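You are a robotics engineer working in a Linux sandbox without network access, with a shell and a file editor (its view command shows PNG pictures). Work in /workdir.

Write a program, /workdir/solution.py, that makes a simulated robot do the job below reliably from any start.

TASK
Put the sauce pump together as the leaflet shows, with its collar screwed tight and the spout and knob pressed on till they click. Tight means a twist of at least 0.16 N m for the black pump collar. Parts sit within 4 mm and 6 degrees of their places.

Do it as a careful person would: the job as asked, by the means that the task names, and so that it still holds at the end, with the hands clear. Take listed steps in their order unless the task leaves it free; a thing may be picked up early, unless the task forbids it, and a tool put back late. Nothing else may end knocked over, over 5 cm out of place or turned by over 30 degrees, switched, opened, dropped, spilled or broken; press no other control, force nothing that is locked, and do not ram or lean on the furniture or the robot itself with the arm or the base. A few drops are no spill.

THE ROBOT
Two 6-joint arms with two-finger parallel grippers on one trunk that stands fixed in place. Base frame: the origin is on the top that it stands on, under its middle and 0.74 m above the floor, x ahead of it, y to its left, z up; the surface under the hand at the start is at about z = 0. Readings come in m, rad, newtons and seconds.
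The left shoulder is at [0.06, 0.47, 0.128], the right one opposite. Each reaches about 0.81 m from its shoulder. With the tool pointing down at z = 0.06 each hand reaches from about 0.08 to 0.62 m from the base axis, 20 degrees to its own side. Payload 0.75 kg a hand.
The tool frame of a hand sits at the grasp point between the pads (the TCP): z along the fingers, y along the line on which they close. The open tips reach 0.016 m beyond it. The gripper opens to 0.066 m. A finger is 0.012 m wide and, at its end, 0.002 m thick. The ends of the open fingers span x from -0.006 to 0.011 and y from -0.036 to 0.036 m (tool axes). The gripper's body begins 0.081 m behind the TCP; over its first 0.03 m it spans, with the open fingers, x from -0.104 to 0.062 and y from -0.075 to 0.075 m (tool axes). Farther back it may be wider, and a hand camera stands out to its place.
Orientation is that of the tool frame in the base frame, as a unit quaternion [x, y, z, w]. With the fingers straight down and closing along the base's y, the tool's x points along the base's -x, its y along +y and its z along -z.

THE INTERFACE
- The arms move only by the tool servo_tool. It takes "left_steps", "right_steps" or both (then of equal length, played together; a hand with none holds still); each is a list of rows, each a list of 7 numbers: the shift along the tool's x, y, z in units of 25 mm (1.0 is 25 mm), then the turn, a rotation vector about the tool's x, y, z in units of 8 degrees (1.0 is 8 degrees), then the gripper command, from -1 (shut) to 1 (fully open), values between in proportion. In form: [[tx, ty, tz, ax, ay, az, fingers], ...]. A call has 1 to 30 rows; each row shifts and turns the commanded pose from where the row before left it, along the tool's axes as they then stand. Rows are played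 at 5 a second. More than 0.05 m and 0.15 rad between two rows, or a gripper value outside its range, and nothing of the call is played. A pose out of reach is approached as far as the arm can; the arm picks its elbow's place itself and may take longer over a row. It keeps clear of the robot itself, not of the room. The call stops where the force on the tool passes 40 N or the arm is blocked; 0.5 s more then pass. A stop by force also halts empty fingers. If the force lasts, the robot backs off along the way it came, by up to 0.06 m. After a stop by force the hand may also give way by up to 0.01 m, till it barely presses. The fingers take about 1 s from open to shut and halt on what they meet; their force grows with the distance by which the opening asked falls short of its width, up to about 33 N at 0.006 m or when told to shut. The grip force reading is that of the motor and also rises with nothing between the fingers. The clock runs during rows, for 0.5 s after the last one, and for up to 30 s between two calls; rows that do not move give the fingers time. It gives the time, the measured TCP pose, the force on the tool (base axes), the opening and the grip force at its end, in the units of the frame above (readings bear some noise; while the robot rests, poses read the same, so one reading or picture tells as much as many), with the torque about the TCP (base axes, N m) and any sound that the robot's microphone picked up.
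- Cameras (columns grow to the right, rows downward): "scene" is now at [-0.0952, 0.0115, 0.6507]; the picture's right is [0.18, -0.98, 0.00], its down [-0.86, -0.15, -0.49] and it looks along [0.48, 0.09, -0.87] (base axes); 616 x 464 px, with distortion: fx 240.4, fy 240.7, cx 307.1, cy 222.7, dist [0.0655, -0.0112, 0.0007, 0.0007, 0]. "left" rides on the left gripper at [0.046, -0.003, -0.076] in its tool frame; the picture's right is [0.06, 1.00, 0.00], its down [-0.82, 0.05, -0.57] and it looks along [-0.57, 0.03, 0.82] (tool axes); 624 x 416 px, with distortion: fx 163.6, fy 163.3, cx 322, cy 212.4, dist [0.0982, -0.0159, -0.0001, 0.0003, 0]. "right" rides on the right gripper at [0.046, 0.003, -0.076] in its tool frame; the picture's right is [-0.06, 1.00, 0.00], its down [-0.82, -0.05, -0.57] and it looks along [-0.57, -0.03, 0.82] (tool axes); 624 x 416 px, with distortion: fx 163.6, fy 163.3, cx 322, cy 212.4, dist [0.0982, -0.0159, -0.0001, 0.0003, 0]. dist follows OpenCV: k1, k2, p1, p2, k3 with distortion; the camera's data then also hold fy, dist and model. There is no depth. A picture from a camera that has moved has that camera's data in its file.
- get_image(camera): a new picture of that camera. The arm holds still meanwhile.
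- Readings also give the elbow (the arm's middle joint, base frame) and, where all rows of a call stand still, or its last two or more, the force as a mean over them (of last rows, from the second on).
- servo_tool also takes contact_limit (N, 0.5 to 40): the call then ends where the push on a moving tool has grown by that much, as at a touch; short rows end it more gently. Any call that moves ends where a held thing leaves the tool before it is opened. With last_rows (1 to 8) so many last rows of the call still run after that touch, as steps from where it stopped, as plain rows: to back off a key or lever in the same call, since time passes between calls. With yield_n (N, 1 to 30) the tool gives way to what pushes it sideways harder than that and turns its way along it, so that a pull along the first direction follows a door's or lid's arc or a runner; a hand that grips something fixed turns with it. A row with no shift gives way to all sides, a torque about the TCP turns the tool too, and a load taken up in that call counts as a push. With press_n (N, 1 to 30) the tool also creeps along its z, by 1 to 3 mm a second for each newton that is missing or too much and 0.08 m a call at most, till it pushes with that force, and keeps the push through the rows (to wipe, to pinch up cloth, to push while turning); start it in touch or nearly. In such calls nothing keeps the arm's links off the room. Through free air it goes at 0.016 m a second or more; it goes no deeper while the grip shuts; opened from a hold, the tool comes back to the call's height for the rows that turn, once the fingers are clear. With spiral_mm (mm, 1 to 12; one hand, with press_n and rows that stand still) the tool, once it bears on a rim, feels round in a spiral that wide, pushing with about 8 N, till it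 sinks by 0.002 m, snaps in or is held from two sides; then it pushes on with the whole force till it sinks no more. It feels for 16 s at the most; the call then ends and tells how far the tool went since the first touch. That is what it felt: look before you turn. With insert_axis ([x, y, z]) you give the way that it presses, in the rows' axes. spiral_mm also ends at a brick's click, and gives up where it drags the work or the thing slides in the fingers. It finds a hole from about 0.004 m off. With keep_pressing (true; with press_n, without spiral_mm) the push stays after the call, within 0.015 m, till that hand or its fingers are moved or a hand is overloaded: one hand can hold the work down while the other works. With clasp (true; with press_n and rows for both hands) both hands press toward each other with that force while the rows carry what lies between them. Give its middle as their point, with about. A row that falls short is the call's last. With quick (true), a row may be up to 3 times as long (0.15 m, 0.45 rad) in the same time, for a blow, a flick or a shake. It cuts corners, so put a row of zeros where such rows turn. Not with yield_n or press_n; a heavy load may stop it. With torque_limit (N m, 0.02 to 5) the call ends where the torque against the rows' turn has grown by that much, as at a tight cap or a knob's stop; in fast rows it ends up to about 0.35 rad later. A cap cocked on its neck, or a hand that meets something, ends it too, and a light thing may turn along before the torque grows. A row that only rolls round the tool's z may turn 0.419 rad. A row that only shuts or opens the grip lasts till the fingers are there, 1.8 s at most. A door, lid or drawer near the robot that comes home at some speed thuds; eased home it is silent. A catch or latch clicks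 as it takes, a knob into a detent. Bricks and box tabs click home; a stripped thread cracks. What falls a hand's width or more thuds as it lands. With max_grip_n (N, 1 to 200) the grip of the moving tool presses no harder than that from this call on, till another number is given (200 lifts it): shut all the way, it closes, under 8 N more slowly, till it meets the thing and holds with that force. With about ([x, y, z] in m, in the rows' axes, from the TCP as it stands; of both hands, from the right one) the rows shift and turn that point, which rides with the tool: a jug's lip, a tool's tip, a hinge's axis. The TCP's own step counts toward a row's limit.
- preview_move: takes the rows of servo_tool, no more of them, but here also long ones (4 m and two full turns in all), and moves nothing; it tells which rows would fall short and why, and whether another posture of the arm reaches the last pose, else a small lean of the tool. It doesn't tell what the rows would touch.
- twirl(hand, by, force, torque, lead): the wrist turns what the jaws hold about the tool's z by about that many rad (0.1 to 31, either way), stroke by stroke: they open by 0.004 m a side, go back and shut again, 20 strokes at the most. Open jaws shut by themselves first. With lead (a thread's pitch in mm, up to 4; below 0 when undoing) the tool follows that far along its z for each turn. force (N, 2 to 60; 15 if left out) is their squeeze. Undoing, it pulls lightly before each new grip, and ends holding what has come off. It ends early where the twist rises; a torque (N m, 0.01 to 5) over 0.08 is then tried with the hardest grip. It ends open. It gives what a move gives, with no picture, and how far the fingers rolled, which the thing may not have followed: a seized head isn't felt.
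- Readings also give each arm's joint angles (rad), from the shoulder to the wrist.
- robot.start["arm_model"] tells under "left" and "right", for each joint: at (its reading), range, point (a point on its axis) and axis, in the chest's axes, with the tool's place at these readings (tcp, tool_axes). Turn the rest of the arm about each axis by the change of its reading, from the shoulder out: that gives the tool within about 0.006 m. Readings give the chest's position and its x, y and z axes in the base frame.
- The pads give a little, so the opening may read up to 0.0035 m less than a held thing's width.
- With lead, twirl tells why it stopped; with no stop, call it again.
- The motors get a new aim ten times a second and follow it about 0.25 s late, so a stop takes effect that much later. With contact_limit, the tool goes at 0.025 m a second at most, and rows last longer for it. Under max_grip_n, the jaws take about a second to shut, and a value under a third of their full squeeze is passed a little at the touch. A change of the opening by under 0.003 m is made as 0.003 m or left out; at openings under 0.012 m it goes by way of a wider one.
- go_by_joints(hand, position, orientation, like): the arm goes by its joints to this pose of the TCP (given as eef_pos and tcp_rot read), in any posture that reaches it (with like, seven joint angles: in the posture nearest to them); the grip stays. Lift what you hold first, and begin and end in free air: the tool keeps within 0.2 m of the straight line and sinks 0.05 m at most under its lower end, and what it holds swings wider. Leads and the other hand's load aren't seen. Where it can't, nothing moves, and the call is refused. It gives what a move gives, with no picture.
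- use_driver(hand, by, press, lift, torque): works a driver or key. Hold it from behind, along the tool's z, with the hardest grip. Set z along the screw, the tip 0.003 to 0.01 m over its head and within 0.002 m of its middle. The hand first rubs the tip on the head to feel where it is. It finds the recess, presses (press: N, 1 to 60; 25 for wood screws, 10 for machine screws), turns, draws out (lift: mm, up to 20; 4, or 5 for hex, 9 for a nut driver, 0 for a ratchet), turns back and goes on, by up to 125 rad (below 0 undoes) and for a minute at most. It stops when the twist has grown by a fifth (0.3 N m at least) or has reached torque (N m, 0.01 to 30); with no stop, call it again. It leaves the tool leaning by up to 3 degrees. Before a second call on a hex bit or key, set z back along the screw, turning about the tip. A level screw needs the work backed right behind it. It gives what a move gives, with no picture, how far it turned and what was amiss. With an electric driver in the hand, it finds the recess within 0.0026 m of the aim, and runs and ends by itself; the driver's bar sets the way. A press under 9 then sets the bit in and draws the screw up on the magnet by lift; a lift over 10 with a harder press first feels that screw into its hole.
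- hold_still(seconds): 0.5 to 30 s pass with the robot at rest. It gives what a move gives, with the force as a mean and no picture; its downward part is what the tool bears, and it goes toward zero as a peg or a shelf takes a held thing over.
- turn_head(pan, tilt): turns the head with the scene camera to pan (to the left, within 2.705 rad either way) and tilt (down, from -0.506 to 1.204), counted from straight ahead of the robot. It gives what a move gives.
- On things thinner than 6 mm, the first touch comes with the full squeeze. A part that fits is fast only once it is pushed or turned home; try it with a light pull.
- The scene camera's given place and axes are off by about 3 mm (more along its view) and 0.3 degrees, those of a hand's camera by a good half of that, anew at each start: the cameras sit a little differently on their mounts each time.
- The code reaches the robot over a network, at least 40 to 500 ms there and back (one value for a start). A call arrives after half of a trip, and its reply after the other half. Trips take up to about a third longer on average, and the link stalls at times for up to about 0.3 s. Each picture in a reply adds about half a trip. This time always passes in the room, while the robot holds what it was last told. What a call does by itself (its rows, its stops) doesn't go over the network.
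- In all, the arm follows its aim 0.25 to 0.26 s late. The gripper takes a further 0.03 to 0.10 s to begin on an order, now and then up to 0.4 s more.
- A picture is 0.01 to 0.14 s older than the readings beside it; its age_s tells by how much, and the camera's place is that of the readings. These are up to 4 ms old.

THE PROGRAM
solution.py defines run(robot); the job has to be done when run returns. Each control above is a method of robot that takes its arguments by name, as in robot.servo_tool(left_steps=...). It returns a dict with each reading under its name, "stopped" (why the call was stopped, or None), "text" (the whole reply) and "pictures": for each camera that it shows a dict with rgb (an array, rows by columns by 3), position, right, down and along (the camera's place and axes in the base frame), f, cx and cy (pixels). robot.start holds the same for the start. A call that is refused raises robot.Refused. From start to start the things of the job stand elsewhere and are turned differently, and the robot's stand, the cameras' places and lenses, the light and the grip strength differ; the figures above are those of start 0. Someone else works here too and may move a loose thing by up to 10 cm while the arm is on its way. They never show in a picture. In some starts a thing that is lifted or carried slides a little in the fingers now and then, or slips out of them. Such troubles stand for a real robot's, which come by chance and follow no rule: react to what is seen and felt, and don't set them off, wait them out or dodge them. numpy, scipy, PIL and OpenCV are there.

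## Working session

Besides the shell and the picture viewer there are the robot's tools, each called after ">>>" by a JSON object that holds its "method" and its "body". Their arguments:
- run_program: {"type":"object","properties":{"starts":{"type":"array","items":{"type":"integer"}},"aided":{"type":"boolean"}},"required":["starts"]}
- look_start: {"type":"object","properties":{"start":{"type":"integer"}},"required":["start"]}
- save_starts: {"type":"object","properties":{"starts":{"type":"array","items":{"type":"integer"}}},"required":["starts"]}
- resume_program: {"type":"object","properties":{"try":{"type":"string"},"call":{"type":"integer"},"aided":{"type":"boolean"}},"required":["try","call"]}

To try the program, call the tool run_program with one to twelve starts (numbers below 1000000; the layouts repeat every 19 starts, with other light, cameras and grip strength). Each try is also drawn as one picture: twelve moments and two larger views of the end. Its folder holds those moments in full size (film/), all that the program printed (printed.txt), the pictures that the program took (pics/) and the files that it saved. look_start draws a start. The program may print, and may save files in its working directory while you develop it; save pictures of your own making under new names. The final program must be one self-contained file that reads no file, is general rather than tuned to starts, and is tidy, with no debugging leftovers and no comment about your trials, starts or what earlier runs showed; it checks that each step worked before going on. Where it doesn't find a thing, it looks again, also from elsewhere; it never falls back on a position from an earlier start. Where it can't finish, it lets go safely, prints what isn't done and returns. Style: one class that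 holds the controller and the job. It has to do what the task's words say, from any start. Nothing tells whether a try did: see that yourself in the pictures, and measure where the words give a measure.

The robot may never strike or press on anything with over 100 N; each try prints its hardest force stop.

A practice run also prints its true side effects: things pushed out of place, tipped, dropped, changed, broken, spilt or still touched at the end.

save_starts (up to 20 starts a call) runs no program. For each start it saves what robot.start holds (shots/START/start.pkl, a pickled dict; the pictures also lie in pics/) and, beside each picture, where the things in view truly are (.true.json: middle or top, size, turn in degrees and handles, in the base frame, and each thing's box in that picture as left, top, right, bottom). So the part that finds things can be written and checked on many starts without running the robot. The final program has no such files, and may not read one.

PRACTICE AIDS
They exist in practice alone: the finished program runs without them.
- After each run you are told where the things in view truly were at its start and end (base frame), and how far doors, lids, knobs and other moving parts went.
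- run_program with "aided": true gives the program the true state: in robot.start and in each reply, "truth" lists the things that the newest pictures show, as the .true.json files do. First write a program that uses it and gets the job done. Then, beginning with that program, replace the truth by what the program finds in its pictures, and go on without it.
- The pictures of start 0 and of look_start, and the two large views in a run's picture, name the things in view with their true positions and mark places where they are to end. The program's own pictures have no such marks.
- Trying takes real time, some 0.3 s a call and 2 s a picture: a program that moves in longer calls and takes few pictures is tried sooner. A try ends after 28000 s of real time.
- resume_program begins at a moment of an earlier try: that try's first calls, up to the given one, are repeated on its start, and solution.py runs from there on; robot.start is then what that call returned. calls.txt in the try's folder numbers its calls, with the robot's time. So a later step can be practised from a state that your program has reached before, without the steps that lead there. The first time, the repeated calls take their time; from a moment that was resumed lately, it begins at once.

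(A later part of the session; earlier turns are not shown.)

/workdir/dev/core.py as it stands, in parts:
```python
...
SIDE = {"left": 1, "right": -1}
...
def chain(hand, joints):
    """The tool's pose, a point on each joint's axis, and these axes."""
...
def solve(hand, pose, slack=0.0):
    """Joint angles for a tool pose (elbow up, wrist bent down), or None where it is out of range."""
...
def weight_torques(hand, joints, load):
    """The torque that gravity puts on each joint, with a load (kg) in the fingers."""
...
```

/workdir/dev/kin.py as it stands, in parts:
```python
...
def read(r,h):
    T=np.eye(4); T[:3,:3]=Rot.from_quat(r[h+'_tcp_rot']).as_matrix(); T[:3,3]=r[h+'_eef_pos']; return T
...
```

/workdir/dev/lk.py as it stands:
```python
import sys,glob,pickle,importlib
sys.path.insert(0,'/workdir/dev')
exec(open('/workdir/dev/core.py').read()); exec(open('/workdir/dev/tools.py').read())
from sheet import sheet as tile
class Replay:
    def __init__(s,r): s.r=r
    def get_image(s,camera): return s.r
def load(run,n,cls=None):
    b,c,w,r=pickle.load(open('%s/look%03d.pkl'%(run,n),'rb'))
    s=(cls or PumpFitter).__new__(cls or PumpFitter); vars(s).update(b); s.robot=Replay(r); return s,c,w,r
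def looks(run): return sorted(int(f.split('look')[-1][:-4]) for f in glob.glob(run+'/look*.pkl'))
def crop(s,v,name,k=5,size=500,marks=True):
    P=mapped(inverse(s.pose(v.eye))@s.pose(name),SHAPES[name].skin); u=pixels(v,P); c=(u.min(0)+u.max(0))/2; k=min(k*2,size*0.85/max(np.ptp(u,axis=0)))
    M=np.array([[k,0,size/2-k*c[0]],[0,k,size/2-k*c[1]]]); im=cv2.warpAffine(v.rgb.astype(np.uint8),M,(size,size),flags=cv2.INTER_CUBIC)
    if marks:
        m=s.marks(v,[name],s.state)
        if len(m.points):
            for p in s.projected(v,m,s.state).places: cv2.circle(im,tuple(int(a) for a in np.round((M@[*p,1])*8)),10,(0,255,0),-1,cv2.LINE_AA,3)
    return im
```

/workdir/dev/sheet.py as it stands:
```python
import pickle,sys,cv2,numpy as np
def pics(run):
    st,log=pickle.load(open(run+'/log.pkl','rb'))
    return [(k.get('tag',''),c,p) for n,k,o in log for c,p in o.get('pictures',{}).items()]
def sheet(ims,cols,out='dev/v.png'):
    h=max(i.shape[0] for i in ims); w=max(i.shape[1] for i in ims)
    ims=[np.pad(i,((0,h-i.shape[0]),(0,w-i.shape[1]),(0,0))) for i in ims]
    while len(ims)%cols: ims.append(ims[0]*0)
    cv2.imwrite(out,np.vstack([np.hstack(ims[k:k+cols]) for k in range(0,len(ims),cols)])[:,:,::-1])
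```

View /workdir/dev/v.png

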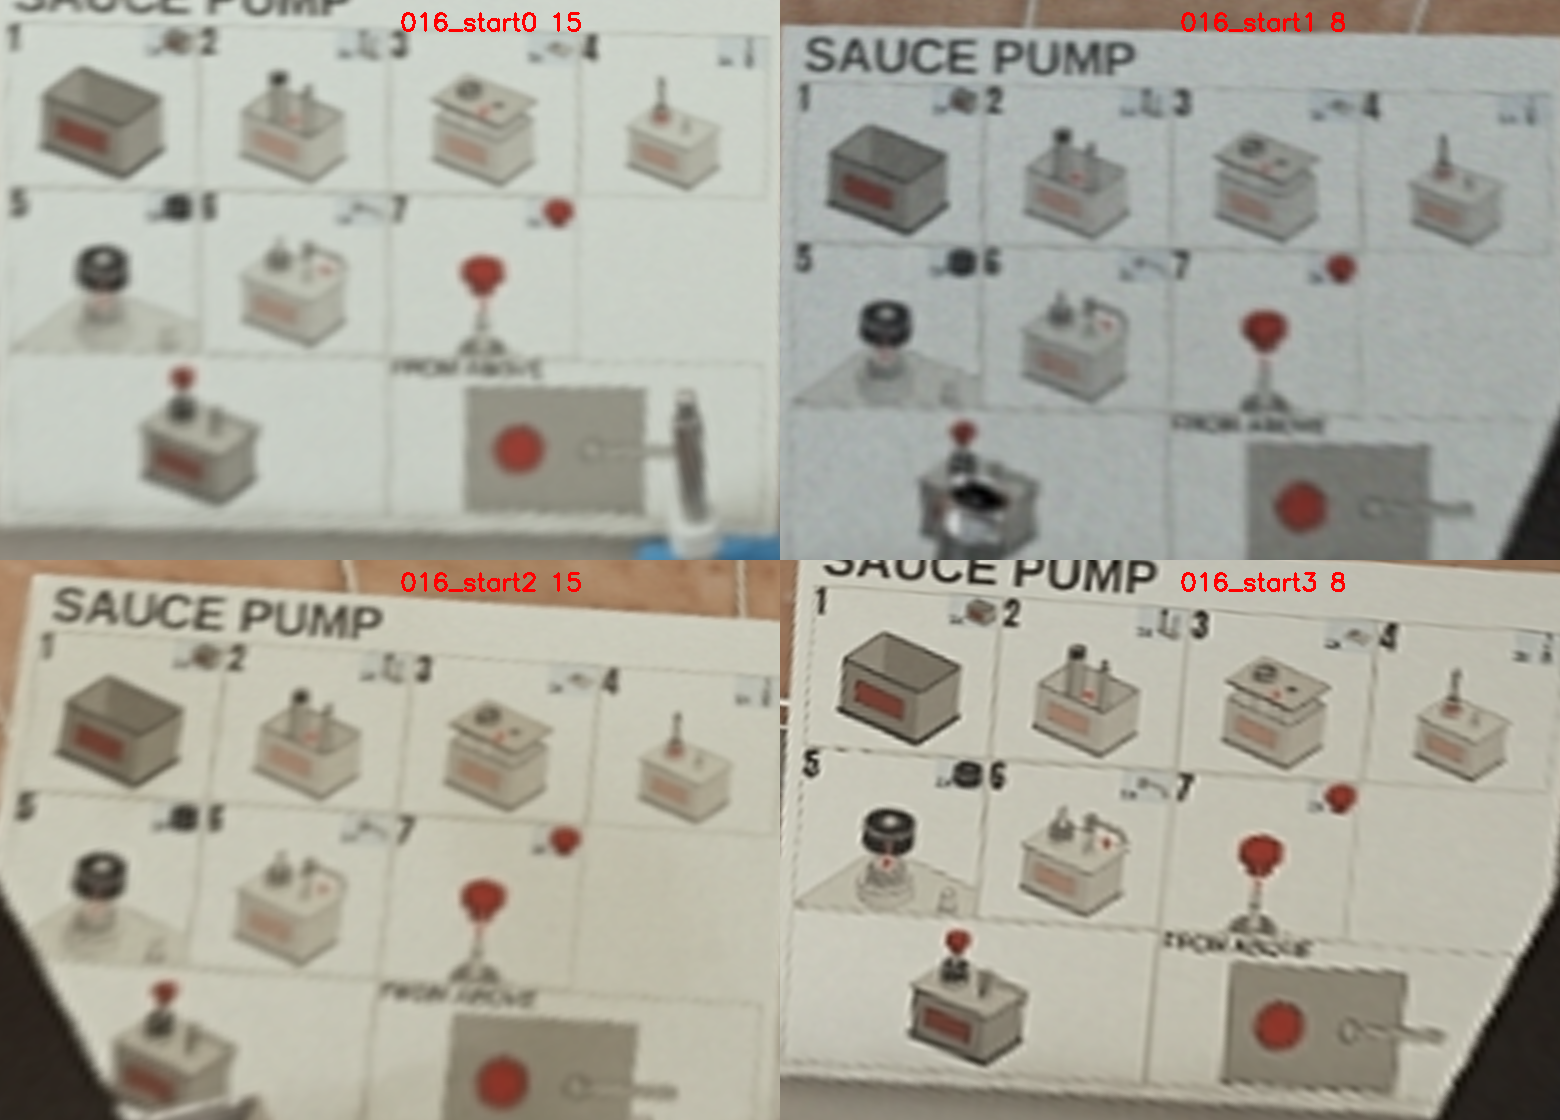

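```bash
cd /workdir; cat > dev/vd.py <<'EOF'
import sys,re,numpy as np,collections
d=collections.defaultdict(list)
for run in sys.argv[1:]:
    for l in open(run+'/log.txt'):
        if ' look ' in l and '|' in l:
            for k,v in re.findall(r'(\w+):(-?\d\.\d+)',l.split('|')[0]): d[k].append((float(v),run[5:],l.split()[0]))
for k,v in d.items():
    v.sort(); print(k,len(v),np.round(np.percentile([a[0] for a in v],[1,5,25,50]),2),[(a,b[4:],c) for a,b,c in v[:7]])
EOF
python3 dev/vd.py runs/016_* runs/014_*; grep -n "lower lid" -A60 runs/016_start3/log.txt | cut -c1-200 | sed -n 1,60p
```

```text
well 207 [0.71 0.78 0.84 0.86] [(0.65, 'start1', '140'), (0.71, 'start2', '175'), (0.71, 'start2', '44'), (0.74, 'start2', '293'), (0.75, 'start2', '202'), (0.75, 'start2', '92'), (0.75, 'start2', '95')]
leaflet 247 [0.46 0.66 0.82 0.86] [(0.25, 'start0', '55'), (0.26, 'start0', '61'), (0.38, 'start0', '53'), (0.55, 'start1', '283'), (0.55, 'start2', '188'), (0.59, 'start10', '62'), (0.59, 'start2', '202')]
body 206 [0.68 0.73 0.78 0.83] [(0.39, 'start1', '158'), (0.63, 'start1', '137'), (0.68, 'start1', '126'), (0.72, 'start1', '144'), (0.72, 'start1', '146'), (0.73, 'start1', '142'), (0.73, 'start1', '189')]
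lid 244 [0.65 0.72 0.8  0.82] [(0.63, 'start1', '158'), (0.65, 'start1', '98'), (0.65, 'start2', '27'), (0.66, 'start1', '346'), (0.67, 'start1', '342'), (0.67, 'start1', '96'), (0.69, 'start1', '327')]
collar 184 [0.57 0.59 0.82 0.86] [(0.07, 'start4', '136'), (0.56, 'start2', '24'), (0.57, 'start2', '27'), (0.58, 'start10', '89'), (0.58, 'start1', '317'), (0.58, 'start2', '34'), (0.59, 'start4', '49')]
holder 147 [0.69 0.79 0.85 0.87] [(0.6, 'start3', '55'), (0.63, 'start3', '52'), (0.75, 'start1', '291'), (0.78, 'start4', '284'), (0.79, 'start10', '141'), (0.79, 'start1', '170'), (0.79, 'start1', '294')]
plunger 188 [0.64 0.72 0.79 0.82] [(0.51, 'start10', '335'), (0.55, 'start2', '322'), (0.65, 'start1', '142'), (0.67, 'start2', '309'), (0.68, 'start2', '364'), (0.69, 'start2', '307'), (0.71, 'start1', '144')]
spout 133 [0.63 0.66 0.77 0.82] [(0.5, 'start2', '32'), (0.62, 'start2', '364'), (0.65, 'start2', '34'), (0.65, 'start2', '340'), (0.65, 'start2', '342'), (0.65, 'start2', '368'), (0.66, 'start1', '10')]
knob 145 [0.66 0.75 0.81 0.85] [(0.56, 'start1', '286'), (0.65, 'start10', '303'), (0.68, 'start1', '325'), (0.69, 'start4', '24'), (0.74, 'start2', '340'), (0.74, 'start2', '364'), (0.75, 'start1', '322')]
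111: 58   117    lower lid {cost=0.09012 hand=left tilt=15 heading=90}
112- 58   117     travel left [281.2 88.9 175.4 y11 l165.7]
113- 59   123      glide left z 174.9 err [ 1.6  1.9 -0.7] 0.6 F [-2.8  7.6 -4.6] w 43.4 T 0.02
114- 60   123     look left well:0.90 leaflet:0.66 lid:0.86 plunger:0.74 | err lid(1.1 -0.2 0.2 -0.2 -0.3)
115- 60   123        in hand lid grip pt [1.  0.1 8.8] axis [-0.251  0.005 -0.968] world [288.3 60.7 146.2 y-82 l0.7]
116- 61   125     glide left z 160.6 err [ 0.6 -1.4 -0.7] 0.3 F [ 0.1 -0.4  1.8] w 43.4 T -0.01
117- 62   125     look left well:0.87 holder:0.87 body:0.91 lid:0.86 plunger:0.74 spout:0.72 | err lid(0.8 -0.5 -0.4 0.2 0.4)
118- 62   125        in hand lid grip pt [1.  0.1 8.8] axis [-0.251  0.005 -0.968] world [287.1 57.4 131.6 y-82 l0.4]
119- 63   127     glide left z 151.0 err [-1.3 -0.5 -1.4] 0.3 F [ 4.1 -8.5 -0.4] w 43.4 T -0.02
120- 64   127     look left well:0.86 body:0.90 lid:0.86 plunger:0.79 | err lid(1.0 0.1 -0.4 -0.1 0.4)
121- 64   127        in hand lid grip pt [1.  0.1 8.8] axis [-0.251  0.005 -0.968] world [285.2 57.9 122.6 y-82 l0.4]
122- 65   129     glide left z 147.8 err [-1.4  0.  -0.6] 0.5 F [ 3.1 -9.3  0. ] w 43.4 T 0.01
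123- 66   131     push  left z 146.4 err [0.7 0.  2. ] 0.4 F [ 0.1 -0.4  1.3] w 43.4 T -0.04
124- 67   132     push  left z 142.6 err [ 0.8 -0.2  2.3] 0.5 F [ 0.  -1.1  1.7] w 43.4 T -0.00
125- 68   134     push  left z 138.9 err [ 0.8 -0.3  2.6] 0.6 F [-0.4  0.1  1.7] w 43.4 T -0.01
126- 69   135     push  left z 135.0 err [ 0.6 -0.1  2.7] 0.6 F [ 0.8 -1.2  0.7] w 43.4 T -0.05
127- 70   137     push  left z 131.0 err [0.7 0.  2.7] 0.6 F [ 0.1 -1.4  1.6] w 43.4 T -0.07
128- 71   138     push  left z 128.0 err [0.7 0.3 3.7] 0.6 F [0.6 0.1 1. ] w 43.4 T -0.01
129- 72   140     push  left z 123.1 err [ 1.  -0.2  2.7] 0.6 F [-0.7 -1.2  2.8] w 43.4 T -0.04
130- 73   141     push  left z 122.3 err [ 0.6 -0.4  5.9] 0.9 F [-1.9 -1.6 10.6] w 43.4 T 0.01
131- 74   143     push  left z 123.7 err [0.8 0.  4.1] 0.6 F [-0.5  1.  -6.9] w 43.4 T -0.04
132- 74   143     stir left [281.3 88.9 120.8 y11 l165.6] 0.002
133- 75   146      push  left z 122.8 err [ 1.1 -0.9  2.1] 0.5 F [ 3.9 -8.7 -2.4] w 43.4 T -0.04
134- 76   148     push  left z 122.3 err [ 1.  -0.9  5.5] 0.7 F [-1.9  1.2 10.6] w 43.4 T 0.01
135- 77   149     push  left z 123.2 err [ 0.8 -0.4  3.6] 0.7 F [-0.3  2.5 -5.7] w 43.4 T -0.03
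136- 77   149     stir left [281.3 88.9 120.3 y11 l165.6] 0.003
137- 78   155      push  left z 123.6 err [ 1.8 -0.9  3.3] 0.4 F [ 3.9 -8.8 -1.7] w 43.4 T -0.01
138- 79   156     push  left z 122.3 err [ 1.2 -1.2  6. ] 1.0 F [-0.6 -0.5  9.5] w 43.4 T 0.01
139- 80   157     push  left z 123.9 err [ 1.  -0.4  4.3] 0.7 F [-0.2 -1.1 -7.4] w 43.4 T -0.02
140- 80   157     stir left [281.3 88.9 121.0 y11 l165.6] 0.004
141- 81   164      push  left z 123.2 err [ 1.5 -1.3  2.2] 0.7 F [ 3.6 -9.8 -2.7] w 43.4 T -0.04
142- 82   166     push  left z 122.5 err [ 0.9 -0.7  5.5] 0.8 F [-0.5 -0.2  7.9] w 43.4 T 0.00
143- 83   167     push  left z 124.4 err [ 1.5 -1.2  4.6] 0.7 F [-1.   1.3 -7. ] w 43.4 T -0.06
144- 83   167     stir left [281.3 88.9 121.6 y11 l165.6] 0.005
145- 85   176      push  left z 123.7 err [ 1.2 -1.1  2.1] 0.5 F [  4.3 -10.8  -2.3] w 43.4 T -0.07
146- 86   177     push  left z 122.4 err [ 1.  -1.   4.8] 0.8 F [-2.   1.9  5.9] w 43.4 T 0.01
147- 86   177    !! lower Trouble('the lid does not go into its place')
148- 86   177   !! fit Trouble('the lid does not go into its place')
149- 86   177   recover
150- 86   177   !! recover Trouble('no recovery')
151- 86   177  !! assemble Trouble('no recovery')
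152- 86   177  Traceback (most recent call last):
153-  File "solution.py", line 1357, in assemble
154-    self.fit(name)
155-    ~~~~~~~~^^^^^^
156-  File "solution.py", line 1449, in g
157-    try: r=f(s,*a,**k)
158-           ~^^^^^^^^^^
159-  File "solution.py", line 1331, in fit
160-    self.lower(name, way)
161-    ~~~~~~~~~~^^^^^^^^^^^
162-  File "solution.py", line 1449, in g
163-    try: r=f(s,*a,**k)
164-           ~^^^^^^^^^^
165-  File "solution.py", line 1277, in lower
166-    raise Trouble(f"the {name} does not go into its place")
167-<run_path>.Trouble: the lid does not go into its place
168-
169-During handling of the above exception, another exception occurred:
170-
```

```bash
cd /workdir; sed -n 140,420p runs/016_start1/log.txt | grep -v "in hand" | cut -c1-190 | awk 'NR<=60 || NR>200'; tail -75 runs/016_start1/log.txt | cut -c1-200
```

```text
 80   157     bear 0 [212.2 -13.3 118.0 y-15 l164.5] F [-1.1  1.8  0.6] T [-0.13  0.09  0.  ] w 43.5 [('plunger', [0.478, -0.255, 0.078], 0)]
 81   160     squeeze left 0.064 -> 64.4 0.0
 82   162     push  left z 176.5 err [ 2.7 -0.1  5.7] 0.8 F [ 0.2 -2.7 -3.9] w 64.4 T -0.02
 83   162    look left well:0.89 holder:0.82 leaflet:0.89 body:0.83 lid:0.85 plunger:0.78 collar:0.89 | err lid(0.7 -0.0 0.2 -0.6 0.2)
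 83   162       on body lid [-0.3 0.9 75.7 y-0 l0.3]
 83   162   fit plunger
 83   162    plan plunger .
 83   162    = plan {cost=0.007858 hand=right tilt=22.5 heading=135} 0.1s 
 83   162    pick plunger {cost=0.007858 hand=right tilt=22.5 heading=135}
 83   162     approach right plunger [1.4 -1.4 132.0 y135 l157.5]
 83   162      park left
 83   162       travel left [260.0 500.0 330.0 y0 l180.0]
 84   169        glide left z 335.4 err [-0.8 -0.3  5.2] 0.9 F [4.9 0.8 3.7] w 64.4 T 0.02
 84   169      travel right [458.2 -265.8 188.6 y22 l157.5]
 85   173       glide right z 188.6 err [-3.2  2.2 -0. ] 0.2 F [1.4 0.6 2.9] w 32.0 T -0.03
 86   173      look right holder:0.84 leaflet:0.88 plunger:0.80 spout:0.72 knob:0.78 | err plunger(-0.2 -0.6 -0.2 0.0 0.4) holder(0.1 -1.0 0.0 0.4 0.0)
 86   173         on holder plunger [-30.0 0.5 5.8 y0 l0.4]
 87   175      glide right z 164.6 err [-1.2  2.4  0.9] 0.5 F [0.4 0.1 3.2] w 32.0 T 0.03
 88   175      look right holder:0.86 leaflet:0.87 plunger:0.80 spout:0.75 | err plunger(-0.3 -0.6 -0.1 0.0 0.3) holder(0.0 -0.9 0.0 0.3 0.0)
 88   175         on holder plunger [-30.0 0.4 5.9 y-0 l0.3]
 89   178      glide right z 143.2 err [ 0.  -0.3 -0.3] 0.1 F [ 0.4 -0.3  2.9] w 32.0 T -0.09
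 90   179      glide right z 136.8 err [ 0.2 -0.  -1. ] 0.2 F [0.6 0.6 3.8] w 32.0 T -0.02
 91   179      look right holder:0.84 leaflet:0.87 plunger:0.84 spout:0.77 | err plunger(-0.2 -0.5 -0.0 0.0 0.2) holder(0.1 -0.8 0.0 0.4 0.0)
 91   179         on holder plunger [-30.0 0.2 6.0 y-0 l0.2]
 92   182     squeeze right 0 -> 10.9 30.5
 93   184     push  right z 179.6 err [ 0.4 -0.9 -1.3] 0.4 F [ 1.2  0.9 -5.8] w 10.9 T 0.04
 94   184     look right holder:0.85 leaflet:0.88 plunger:0.83 spout:0.76 | err plunger(-0.1 -0.6 1.1 0.0 0.5)
 94   184    lower plunger {cost=0.007858 hand=right tilt=22.5 heading=135}
 94   184     travel right [212.1 -14.8 276.2 y77 l157.5]
 95   190      glide right z 276.6 err [ 0.3  1.  -0.1] 0.6 F [ 4.8 11.2  4. ] w 10.9 T 0.00
 96   190     look right leaflet:0.87 body:0.75 lid:0.67 plunger:0.74 knob:0.86 | err plunger(0.8 1.8 1.4 0.0 -0.5)
 97   192     glide right z 262.7 err [-0.7 -0.8  0.5] 0.3 F [ 3.8 10.   4.3] w 10.9 T -0.04
 98   192     look right leaflet:0.88 body:0.77 lid:0.65 plunger:0.75 knob:0.86 | err plunger(-0.0 1.5 2.4 0.0 -0.8)
 99   194     glide right z 259.1 err [-0.2  0.3  1. ] 0.6 F [ 4.2 10.9  3.6] w 10.9 T 0.01
100   196     push  right z 256.0 err [-0.  -0.3  1.9] 0.3 F [2.5 7.1 2.4] w 10.9 T 0.02
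101   197     push  right z 251.4 err [-0.1 -0.5  1.3] 0.2 F [3.1 8.5 3.9] w 10.9 T 0.03
102   199     push  right z 247.9 err [-0.2 -0.5  1.8] 0.2 F [3.8 8.7 2.5] w 10.9 T -0.02
103   200     push  right z 243.1 err [ 0.2 -0.4  1. ] 0.2 F [3.  9.1 3.3] w 10.9 T -0.02
104   202     push  right z 238.7 err [-0.4 -0.5  0.6] 0.2 F [ 2.8 10.1  2.9] w 10.9 T 0.01
105   203     push  right z 235.6 err [-0.3 -0.6  1.5] 0.2 F [3.8 8.3 2.5] w 10.9 T 0.01
106   205     push  right z 232.4 err [-0.4 -0.9  2.3] 0.2 F [2.4 6.2 1.2] w 10.9 T 0.01
107   206     push  right z 226.4 err [-0.5 -0.9  0.3] 0.2 F [2.3 8.8 2.4] w 10.9 T 0.01
108   207     push  right z 224.3 err [-0.5 -0.6  2.2] 0.3 F [2.4 5.6 2.3] w 10.9 T 0.02
109   208     push  right z 220.4 err [-0.2 -0.2  2.3] 0.4 F [1.4 4.7 2.4] w 10.9 T -0.01
110   210     push  right z 214.9 err [-1.2 -1.1  0.8] 0.5 F [1.1 4.6 2.6] w 10.9 T 0.04
111   211     push  right z 208.8 err [-0.2  0.2 -1.3] 0.2 F [0.4 0.7 2.7] w 10.9 T -0.03
112   212     push  right z 204.2 err [-0.2  0.2 -1.8] 0.2 F [-0.3  1.4  2. ] w 10.9 T 0.00
113   213     push  right z 201.8 err [-0.4  0.4 -0.2] 0.2 F [0.5 1.  2.2] w 10.9 T 0.02
114   215     push  right z 196.9 err [-0.6 -0.3 -1.1] 0.2 F [1.3 1.2 2.6] w 10.9 T 0.02
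115   216     push  right z 192.6 err [-0.9 -0.2 -1.4] 0.3 F [1.7 3.8 2.4] w 10.9 T -0.02
116   217     push  right z 188.1 err [-0.7 -0.4 -2. ] 0.3 F [1.1 0.9 2.9] w 10.9 T -0.01
117   218     push  right z 184.9 err [-0.9 -0.4 -1.2] 0.3 F [0.7 1.9 3.3] w 10.9 T -0.00
118   220     push  right z 182.1 err [-0.9 -0.3  0. ] 0.3 F [-0.1  1.3  3. ] w 10.9 T -0.02
119   221     push  right z 177.3 err [-1.1 -0.7 -0.8] 0.4 F [0.9 3.3 3.3] w 10.9 T 0.03
120   222     push  right z 173.7 err [-1.  -0.5 -0.3] 0.4 F [0.6 1.9 3.6] w 10.9 T 0.00
121   223     push  right z 170.4 err [-1.1 -0.5  0.3] 0.3 F [1.  3.7 3.2] w 10.9 T -0.01
122   225     push  right z 166.2 err [-1.3 -0.7  0.1] 0.2 F [2.  3.3 4.2] w 10.9 T 0.06
123   226     push  right z 163.1 err [-1.3 -1.   1. ] 0.3 F [0.4 2.4 2.6] w 10.9 T 0.00
124   227     push  right z 158.0 err [-1.2 -0.3 -0. ] 0.2 F [1.  1.  1.9] w 10.9 T -0.02
125   228     push  right z 157.5 err [-0.8  0.9  3.4] 0.5 F [ 0.6  2.6 10.4] w 10.9 T 0.03
243   450     push  left z 138.4 err [0.4 1.2 1. ] 0.6 F [ 1.1 -4.1 -0.3] w 41.0 T 0.05
244   452     push  left z 138.4 err [1.  1.4 1.2] 0.6 F [ 2.8 -7.7 -0.1] w 41.0 T 0.09
245   453     push  left z 138.5 err [0.9 1.9 1.4] 0.9 F [  4.6 -13.6   2.3] w 41.0 T 0.07
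246   456     squeeze left 0.062 -> 61.9 0.1
248   466     glide left z 137.8 err [0.7 0.6 0.7] 0.5 F [  4.2 -12.5   1. ] w 61.9 T 0.00
249   466     look left holder:0.88 leaflet:0.88 body:0.79 lid:0.81 plunger:0.81 collar:0.86 knob:0.88 | err collar(0.7 -0.5 1.2 0.0 1.3)
249   466        on body collar [-30.8 1.1 103.3 y44 l0.5]
250   468     glide left z 136.5 err [ 0.2 -0.1 -0.6] 0.3 F [-2.1  6.5 -1.4] w 61.9 T 0.01
251   471     squeeze left 0 -> 41.0 31.1
252   473     push  left z 136.5 err [ 0.1  0.2 -0.6] 0.5 F [-2.5  5.4 -0.8] w 41.0 T 0.05
253   474     push  left z 136.4 err [-0.1  0.5 -0.6] 0.5 F [-3.6  7.9  0.4] w 41.0 T 0.06
254   476     push  left z 136.3 err [-0.1  0.9 -0.5] 0.6 F [-3.9  7.5  0.1] w 41.0 T 0.07
255   478     push  left z 136.3 err [ 0.2  1.1 -0.4] 0.6 F [-5.3 11.7 -0.3] w 41.0 T 0.10
256   479     push  left z 136.2 err [ 0.6  0.8 -0.4] 0.6 F [-4.5 11.2  0. ] w 41.0 T 0.04
257   481     push  left z 136.1 err [ 0.8  0.1 -0.5] 0.6 F [-1.   3.8 -0.3] w 41.0 T 0.05
258   482     push  left z 135.9 err [ 0.8  0.  -0.6] 0.6 F [ 0.2 -1.5 -0.1] w 41.0 T 0.11
259   484     push  left z 135.7 err [ 0.8 -0.2 -0.7] 0.7 F [ 0.2 -1.6  0.8] w 41.0 T 0.02
260   486     push  left z 135.6 err [ 0.7 -0.1 -0.7] 0.7 F [ 3.  -8.9  4.5] w 41.0 T 0.07
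261   488     push  left z 135.4 err [ 0.4 -0.1 -0.8] 0.8 F [  2.7 -11.1   1.5] w 41.0 T 0.09
262   489     push  left z 135.2 err [-0.1  0.  -0.9] 0.3 F [  4.1 -13.5   1.5] w 41.0 T 0.06
263   491     push  left z 135.3 err [-0.4  0.3 -0.7] 0.6 F [  4.4 -11.8  -1.2] w 41.0 T 0.02
264   493     push  left z 135.1 err [-0.5  0.4 -0.8] 0.4 F [ 2.4 -7.9 -2.2] w 41.0 T 0.07
265   494     push  left z 135.1 err [-0.6  0.3 -0.6] 0.8 F [  4.1 -11.8  -0.5] w 41.0 T 0.10
266   497     squeeze left 0.062 -> 61.9 0.1
268   507     glide left z 137.2 err [0.8 1.3 1.5] 0.4 F [-1.  -1.3 -2.9] w 61.9 T -0.04
269   507     look left holder:0.88 leaflet:0.90 body:0.77 lid:0.83 plunger:0.80 collar:0.87 knob:0.88 | err collar(1.3 0.4 0.7 0.0 0.9)
269   507        on body collar [-30.8 1.0 101.7 y44 l0.5]
270   510     glide left z 133.0 err [ 2.2 -0.6 -2.7] 0.8 F [-4.1 11.1 -2.9] w 61.9 T 0.01
271   512     squeeze left 0 -> 40.8 31.2
272   514     push  left z 132.8 err [ 1.9 -0.5 -2.8] 0.9 F [ 2.3 -5.5  1. ] w 40.8 T 0.08
273   515     push  left z 132.9 err [ 1.7 -0.2 -2.6] 0.7 F [-2.   7.6 -6. ] w 40.8 T 0.08
274   517     push  left z 132.7 err [ 1.  -0.3 -2.7] 0.5 F [-2.3  4.9 -7.1] w 40.8 T 0.07
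275   519     push  left z 132.8 err [ 0.1  0.  -2.5] 0.7 F [-0.9  1.4 -5.1] w 40.8 T 0.07
276   520     push  left z 133.7 err [-0.7 -0.2 -1.4] 1.2 F [-3.8  7.9 -7.4] w 40.8 T 0.17
277   522     push  left z 133.6 err [-0.6 -0.  -1.5] 2.1 F [-3.2  7.6 -6.3] w 40.8 T 0.38
278   523     push  left z 133.7 err [-0.6 -0.2 -1.3] 2.1 F [-4.1 11.7 -7. ] w 40.8 T 0.30
279   524     push  left z 133.5 err [ 0.2 -0.7 -1.5] 2.7 F [-1.2  5.5 -4.6] w 40.8 T 0.46
279   524     let_go left collar
280   526      bear 0 [215.5 -15.4 133.4 y114 l179.2] F [ 0.5  0.9 -1.7] T [0.13 0.02 0.08] w 40.8 [('plunger', [0.212, -0.012, 0.099], 0)]
281   529      squeeze left 0.062 -> 61.9 0.0
282   531      push  left z 191.2 err [-0.1 -0.2  2.6] 0.6 F [-2.6  7.9 -2.6] w 61.9 T -0.03
283   531     look left holder:0.86 leaflet:0.55 body:0.79 lid:0.82 plunger:0.87 collar:0.84 spout:0.81 knob:0.87 | err collar(1.0 -0.1 0.8 0.0 0.9)
283   531        on body collar [-31.0 1.0 100.7 y44 l0.6]
283   531   fit spout
283   531    plan spout .
283   531    = plan {cost=0.03526 hand=right tilt=22.5 heading=150} 0.2s 
283   531    pick spout {cost=0.03526 hand=right tilt=22.5 heading=150}
283   531     approach right spout [1.7 -1.0 25.0 y150 l157.5]
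283   531      park left
283   531       travel left [260.0 500.0 330.0 y0 l180.0]
284   538        glide left z 333.5 err [1.5 3.5 3.5] 0.4 F [4.9 0.2 4.5] w 61.9 T 0.01
284   538      travel right [443.9 -317.7 110.2 y35 l158.2]
285   542       glide right z 108.7 err [-2.1 -1.1 -1.6] 0.3 F [1.4 0.9 4. ] w 38.2 T 0.02
286   542      look right holder:0.83 leaflet:0.88 spout:0.80 knob:0.56 | err spout(-0.0 -0.9 -0.3 -0.3 0.0) holder(0.5 -1.4 0.0 0.3 0.0)
286   542         on holder spout [20.1 0.2 34.1 y-1 l1.0]
287   545      glide right z 85.9 err [1.3 0.2 0.7] 0.3 F [-6.7 -2.   1.4] w 38.2 T 0.03
288   545      look right holder:0.82 leaflet:0.88 spout:0.76 knob:0.81 | err spout(0.0 -1.0 -0.3 -0.2 0.1) holder(0.5 -1.4 0.0 0.3 0.0)
288   545         on holder spout [20.1 0.2 34.1 y-0 l1.1]
289   547      glide right z 66.0 err [-1.1  0.4  1.2] 0.2 F [1.2 0.4 3.6] w 38.2 T 0.02
290   548      glide right z 59.2 err [0.  0.6 0.1] 0.1 F [-6.6 -1.6  1.2] w 38.2 T 0.03
291   548      look right holder:0.75 leaflet:0.86 spout:0.75 | err spout(0.0 -1.0 -0.3 -0.2 0.1) holder(0.5 -1.4 0.0 0.2 0.0)
291   548         on holder spout [20.2 0.3 34.1 y-0 l1.1]
292   552     squeeze right 0 -> 17.7 30.8
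293   554     push  right z 88.1 err [-1.   0.1 -1.9] 0.7 F [ 0.5  1.1 -5.7] w 17.7 T -0.02
294   554     look right holder:0.79 leaflet:0.87 spout:0.75 knob:0.87 | err spout(2.2 -0.8 -1.7 1.2 -0.8)
294   554    lower spout {cost=0.03526 hand=right tilt=22.5 heading=150}
294   554     travel right [200.1 -73.7 172.5 y46 l158.5]
295   560      glide right z 173.5 err [-3.6  2.   0.5] 0.5 F [0.6 0.7 2.9] w 17.5 T -0.01
296   560     look right well:0.81 holder:0.85 leaflet:0.85 body:0.73 lid:0.73 collar:0.85 spout:0.74 knob:0.79 | err spout(2.3 0.9 -0.4 0.5 -0.3)
297   562     glide right z 158.3 err [-1.3  0.2 -0.6] 0.5 F [0.1 1.3 3.8] w 17.5 T -0.02
299   565     glide right z 154.1 err [ 1.9 -1.  -0.8] 0.4 F [0.2 2.6 2.1] w 17.5 T -0.04
300   566     push  right z 151.0 err [0.2 0.2 0.1] 0.3 F [1.1 0.6 3.3] w 17.5 T 0.02
301   567     push  right z 147.3 err [-0.1  0.6  0.4] 0.3 F [-0.7  0.4  4.4] w 17.5 T -0.01
302   568     push  right z 144.3 err [-0.2  0.2  1.3] 0.6 F [1.1 1.6 3.5] w 17.5 T -0.01
303   570     push  right z 141.2 err [-0.3  0.3  2.2] 0.6 F [0.3 0.4 5.8] w 17.5 T -0.02
304   571     push  right z 140.8 err [-0.2  0.7  5.8] 0.7 F [-1.8 -3.8 13.9] w 17.5 T -0.08
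304   571    press right spout
305   573     bear 10 [199.3 -72.4 140.7 y47 l157.8] F [0.7 1.2 7. ] T [0.3  0.11 0.07] w 17.5 [('plunger', [0.212, -0.011, 0.098], 0), ('spout', [0.189, -0.108, 0.129], 0)]
306   575     bear 14 [199.3 -72.5 140.7 y47 l157.8] F [-0.5 -3.6  9.2] T [ 0.24 -0.13  0.05] w 17.5 [('plunger', [0.212, -0.011, 0.098], 0), ('spout', [0.189, -0.108, 0.129], 0)]
307   576     bear 18 [199.5 -72.4 140.6 y47 l157.8] F [ 0.   0.2 17.5] T [-0.25  0.17 -0.03] w 17.5 [('plunger', [0.212, -0.011, 0.098], 0), ('spout', [0.189, -0.108, 0.128], 0)]
308   578     bear 22 [199.5 -72.4 140.5 y47 l157.8] F [-0.3 -3.4 17.9] T [ 0.19 -0.09  0.04] w 17.5 [('plunger', [0.212, -0.011, 0.098], 0), ('spout', [0.189, -0.108, 0.128], 0)]
309   580     >> servo_tool None heard: snap
309   580     bear 26 [199.5 -72.7 139.6 y45 l157.8] F [-0.8 -1.6 24.9] T [-0.03  0.17  0.02] w 17.5 [('plunger', [0.212, -0.011, 0.098], 0), ('spout', [0.189, -0.108, 0.127], 0)]
310   582     bear 0 [199.4 -72.6 139.6 y45 l157.8] F [-0.2 -0.7  8.3] T [-0.18  0.3  -0.03] w 17.5 [('plunger', [0.212, -0.011, 0.098], 0), ('spout', [0.189, -0.108, 0.128], 0)]
311   582    look right well:0.81 holder:0.86 leaflet:0.83 lid:0.75 collar:0.84 spout:0.67 | err spout(2.8 0.8 -0.0 1.2 0.4)
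311   582       in hand spout grip pt [ 4.4  0.  10.8] axis [-0.374 -0.014 -0.927] world [200.6 -72.0 113.1 y-102 l0.4]
311   582    let_go right spout
312   584     bear 0 [199.6 -72.4 139.8 y45 l157.8] F [-0.6 -0.2  4.1] T [-0.02  0.29 -0.01] w 17.5 [('plunger', [0.212, -0.011, 0.098], 0)]
313   588     squeeze right 0.038 -> 37.6 0.1
314   590     push  right z 191.1 err [ 1.2 -0.8  0.5] 0.4 F [-0.6  0.7 -3.8] w 37.6 T 0.03
315   590    look right well:0.79 holder:0.86 leaflet:0.87 lid:0.74 plunger:0.72 collar:0.77 spout:0.78 knob:0.83 | err spout(1.6 -0.1 1.4 0.0 0.7)
315   590       on body spout [30.7 -0.3 101.3 y-1 l0.9]
315   590   fit knob
315   590    plan knob .
315   590    = plan {cost=0.1033 hand=right tilt=22.5 heading=150} 0.5s 
315   590    pick knob {cost=0.1033 hand=right tilt=22.5 heading=150}
315   590     approach right knob [1.7 -1.0 31.0 y150 l157.5]
315   590      park left
315   590      travel right [345.6 -26.8 81.8 y147 l157.5]
316   599       glide right z 80.8 err [ 0.6 -0.9 -1.1] 0.4 F [1.4 1.5 3.5] w 59.5 T 0.00
317   599      look right well:0.82 lid:0.80 plunger:0.78 collar:0.58 knob:0.83 | err knob(0.4 -0.8 0.0 0.0 0.0)
318   601      glide right z 54.5 err [ 1.2 -0.7 -2.2] 0.4 F [2.7 3.8 2.7] w 59.5 T 0.03
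319   601      look right well:0.78 lid:0.76 collar:0.77 knob:0.82 | err knob(0.4 -0.7 0.0 0.0 0.0)
320   603      glide right z 39.1 err [-0.  -0.   2.6] 0.4 F [0.8 1.4 3.2] w 59.5 T 0.05
321   605      glide right z 31.6 err [ 0.4 -0.4  0.6] 0.3 F [1.5 1.6 3.6] w 59.5 T 0.05
322   605      look right well:0.81 lid:0.82 collar:0.84 knob:0.75 | err knob(0.5 -0.7 0.0 0.0 0.0)
323   608     squeeze right 0 -> 38.2 31.3
324   610     push  right z 56.5 err [-0.9  0.6 -0.8] 0.3 F [ 0.4 -0.5 -5.9] w 38.2 T 0.00
325   610     look right well:0.84 lid:0.79 collar:0.80 knob:0.68 | err knob(0.8 0.2 0.8 0.0 1.3)
325   610        in hand knob grip pt [0.8 0.1 6.4] axis [-0.367 -0.016 -0.93 ] world [324.6 -12.6 29.8 y-7 l1.3]
325   610    lower knob {cost=0.1033 hand=right tilt=22.5 heading=150}
325   610     travel right [213.9 -14.0 218.1 y79 l159.0]
326   616      glide right z 216.4 err [-0.9  1.5 -1.5] 0.4 F [ 4.1 10.8  2.7] w 38.2 T -0.03
327   616     look right leaflet:0.87 lid:0.69 plunger:0.77 collar:0.80 spout:0.81 knob:0.75 | err knob(1.1 1.0 1.4 0.0 -0.2)
327   616        in hand knob grip pt [0.8 0.1 6.4] axis [-0.366 -0.012 -0.931] world [213.9 -9.7 189.4 y-72 l0.8]
328   618     glide right z 207.9 err [-1.3 -0.3  3.8] 0.5 F [2.9 8.1 2.6] w 38.2 T -0.00
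329   618     look right leaflet:0.89 lid:0.73 plunger:0.72 collar:0.80 spout:0.80 knob:0.78 | err knob(1.5 1.0 0.4 0.0 -0.5)
329   618        in hand knob grip pt [0.8 0.1 6.5] axis [-0.365 -0.009 -0.931] world [213.4 -11.8 180.4 y-71 l0.5]
330   621     glide right z 196.9 err [ 0.1 -0.2 -3.2] 0.3 F [0.4 2.6 3.6] w 38.2 T 0.05
331   622     push  right z 195.4 err [-0.1  0.2 -0.7] 0.2 F [0.8 1.7 4. ] w 38.2 T 0.01
332   623     push  right z 192.2 err [0.2 0.7 0. ] 0.2 F [-0.2  0.8  3. ] w 38.2 T -0.01
333   624     push  right z 189.0 err [0.2 1.  0.8] 0.2 F [0.4 0.4 4.2] w 38.2 T 0.00
334   626     push  right z 187.4 err [0.1 2.4 3.2] 0.6 F [ 1.1  3.8 11.3] w 38.2 T 0.01
335   627     push  right z 187.3 err [0.1 2.1 7.1] 1.1 F [ 0.4  3.4 14. ] w 38.2 T 0.04
335   627    press right knob
336   629     bear 10 [214.5 -12.2 187.3 y84 l157.9] F [-0.5  0.6 10.1] T [-0.19 -0.03 -0.03] w 38.2 [('plunger', [0.212, -0.01, 0.098], 1), ('knob', [0.213, -0.009, 0.173], 0)]
337   630     bear 14 [214.6 -12.7 187.4 y84 l158.0] F [-1.8 -4.3 11.6] T [ 0.06  0.07 -0.04] w 38.2 [('plunger', [0.212, -0.011, 0.098], 1), ('knob', [0.213, -0.01, 0.173], 1)]
338   632     bear 18 [214.6 -12.7 187.3 y84 l158.0] F [-0.3 -1.7 18.4] T [-0.21  0.06  0.05] w 38.2 [('plunger', [0.213, -0.011, 0.098], 1), ('knob', [0.213, -0.01, 0.173], 1)]
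339   634     bear 22 [214.6 -12.7 187.2 y84 l158.1] F [-0.9 -3.  19.7] T [ 0.   -0.09  0.01] w 38.2 [('plunger', [0.212, -0.011, 0.098], 1), ('knob', [0.213, -0.01, 0.173], 1)]
340   636     >> servo_tool None heard: snap
340   636     bear 26 [214.5 -12.8 186.0 y84 l158.1] F [-0.1 -1.6 26. ] T [-0.21  0.06  0.02] w 38.2 [('plunger', [0.213, -0.011, 0.098], 1), ('knob', [0.213, -0.01, 0.172], 1)]
341   638     bear 0 [214.6 -12.8 186.2 y84 l158.1] F [-1.3 -2.6  3.4] T [ 0.19 -0.16 -0.01] w 38.2 [('plunger', [0.213, -0.011, 0.098], 1), ('knob', [0.213, -0.01, 0.172], 1)]
342   638    look right leaflet:0.87 lid:0.67 plunger:0.80 collar:0.81 spout:0.75 knob:0.76 | err knob(0.7 0.6 1.2 0.0 0.4)
342   638       in hand knob grip pt [0.8 0.1 6.5] axis [-0.366 -0.01  -0.93 ] world [214.4 -9.9 159.2 y-73 l1.4]
342   638    let_go right knob
343   640     bear 0 [213.9 -12.9 186.3 y85 l158.0] F [-1.6 -1.8  5.6] T [-0.31 -0.05  0.04] w 38.2 [('plunger', [0.213, -0.011, 0.098], 1)]
344   644     squeeze right 0.06 -> 60.2 0.0
345   646     push  right z 237.5 err [ 0.9 -0.1  0.2] 0.2 F [ 0.7  0.9 -5.5] w 60.2 T -0.03
346   646    look right leaflet:0.87 lid:0.66 plunger:0.80 collar:0.82 spout:0.78 knob:0.83 | err knob(1.0 -0.9 1.4 0.0 1.0)
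346   646       on plunger knob [-0.0 -0.4 132.6 y-16 l0.3]
346   646   park left
346   646   park right
346   646    travel right [260.0 -500.0 330.0 y0 l180.0]
347   652     glide right z 331.0 err [ 0.3 -3.6  1.5] 0.2 F [ 5.2 -0.6  3.6] w 60.2 T -0.02
347   652  END [('well', [0.205, -0.043, 0.048], 78.0, 0), ('body', [0.206, -0.042, 0.069], -102.0, 0), ('lid', [0.205, -0.042, 0.1], -102.0, 0), ('plunger', [0.212, -0.011, 0.098], -59.0, 0), ('colla
```

```bash
cd /workdir; cat > dev/mo.py <<'EOF'
exec(open('/workdir/dev/lk.py').read())
def rows(run):
    f=open(run+'/motor.pkl','rb')
    while True:
        try: yield pickle.load(f)
        except EOFError: return
for run in sys.argv[1:]:
  for H in SIDE:
    E=[];T=[];G=[];L=[]
    for n,hand,aim,q,F,Tq,load,astray,ways,trims,grip in rows(run):
        if hand!=H or astray: continue
        a=solve(hand,aim,0.3)
        if a is None: continue
        tool,p,ax=chain(hand,q)
        tau=np.einsum('ij,ij->i',ax,np.cross(tool[:3,3]-p,F)+Tq)
        E.append(a-q);T.append(tau);G.append(weight_torques(hand,q,0))
    if len(E)<20: continue
    E,T,G=map(np.array,(E,T,G)); print(run,H,len(E))
    for j in range(6):
        A=np.c_[T[:,j],G[:,j],np.ones(len(E))]
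        c=np.linalg.lstsq(A,E[:,j],rcond=None)[0]; r=E[:,j]-A@c
        print('  j',j,np.round(c*1000,2),'res %.2f of %.2f mrad'%(r.std()*1000,E[:,j].std()*1000),'tau sd %.2f'%T[:,j].std())
EOF
python3 dev/mo.py runs/016_start1 runs/016_start2 runs/016_start3
```

```text
runs/016_start1 left 158
  j 0 [-2.59  0.   -0.39] res 3.49 of 3.58 mrad tau sd 0.31
  j 1 [-3.07 -1.13 -1.26] res 10.55 of 12.01 mrad tau sd 1.84
  j 2 [-1.5  -1.72 -7.98] res 7.56 of 8.15 mrad tau sd 2.04
  j 3 [ -3.27 -18.34   1.11] res 2.61 of 3.15 mrad tau sd 0.15
  j 4 [-0.75 25.35 -3.09] res 6.28 of 6.45 mrad tau sd 1.46
  j 5 [-84.74   0.    -1.64] res 5.29 of 7.76 mrad tau sd 0.07
runs/016_start1 right 114
  j 0 [ 0.1   0.   -2.47] res 3.01 of 3.01 mrad tau sd 0.23
  j 1 [-4.35 -1.36 -1.45] res 8.22 of 13.66 mrad tau sd 2.51
  j 2 [ -2.69  -0.34 -10.  ] res 5.20 of 7.45 mrad tau sd 1.99
  j 3 [ -7.39 -24.65  -1.67] res 3.67 of 4.24 mrad tau sd 0.17
  j 4 [-1.07 -9.13 -2.05] res 5.24 of 5.36 mrad tau sd 0.77
  j 5 [16.56  0.    0.02] res 4.56 of 4.59 mrad tau sd 0.03
runs/016_start2 left 58
  j 0 [-3.46  0.   -0.35] res 2.21 of 2.42 mrad tau sd 0.29
  j 1 [-4.25 -2.58 -3.14] res 10.65 of 15.67 mrad tau sd 2.60
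  j 2 [-2.68  0.65 -3.83] res 7.41 of 9.68 mrad tau sd 2.31
  j 3 [ -4.03 -22.9    0.42] res 2.81 of 3.23 mrad tau sd 0.14
  j 4 [ 0.24 -2.02 -4.65] res 7.85 of 7.86 mrad tau sd 1.36
  j 5 [-21.79   0.    -1.06] res 3.46 of 3.56 mrad tau sd 0.04
runs/016_start2 right 234
  j 0 [-1.13  0.    0.1 ] res 2.10 of 2.18 mrad tau sd 0.52
  j 1 [-3.13 -0.96 -8.33] res 13.96 of 15.26 mrad tau sd 1.96
  j 2 [-3.29 -3.61 -1.35] res 7.38 of 11.31 mrad tau sd 2.64
  j 3 [ -7.89 -16.97  -1.19] res 3.23 of 4.46 mrad tau sd 0.21
  j 4 [  1.13 -20.4    1.9 ] res 5.41 of 6.44 mrad tau sd 1.94
  j 5 [-90.72   0.     2.71] res 5.61 of 7.76 mrad tau sd 0.06
runs/016_start3 left 54
  j 0 [-1.82  0.    1.53] res 3.25 of 3.32 mrad tau sd 0.37
  j 1 [-4.15 -3.12  1.72] res 10.20 of 13.91 mrad tau sd 1.87
  j 2 [ -4.19   5.19 -20.22] res 4.73 of 8.66 mrad tau sd 1.74
  j 3 [ -0.66 -31.67   3.06] res 3.06 of 4.34 mrad tau sd 0.19
  j 4 [ 1.5   6.38 -5.97] res 5.33 of 5.52 mrad tau sd 0.95
  j 5 [19.95  0.    3.55] res 5.66 of 5.71 mrad tau sd 0.03
```

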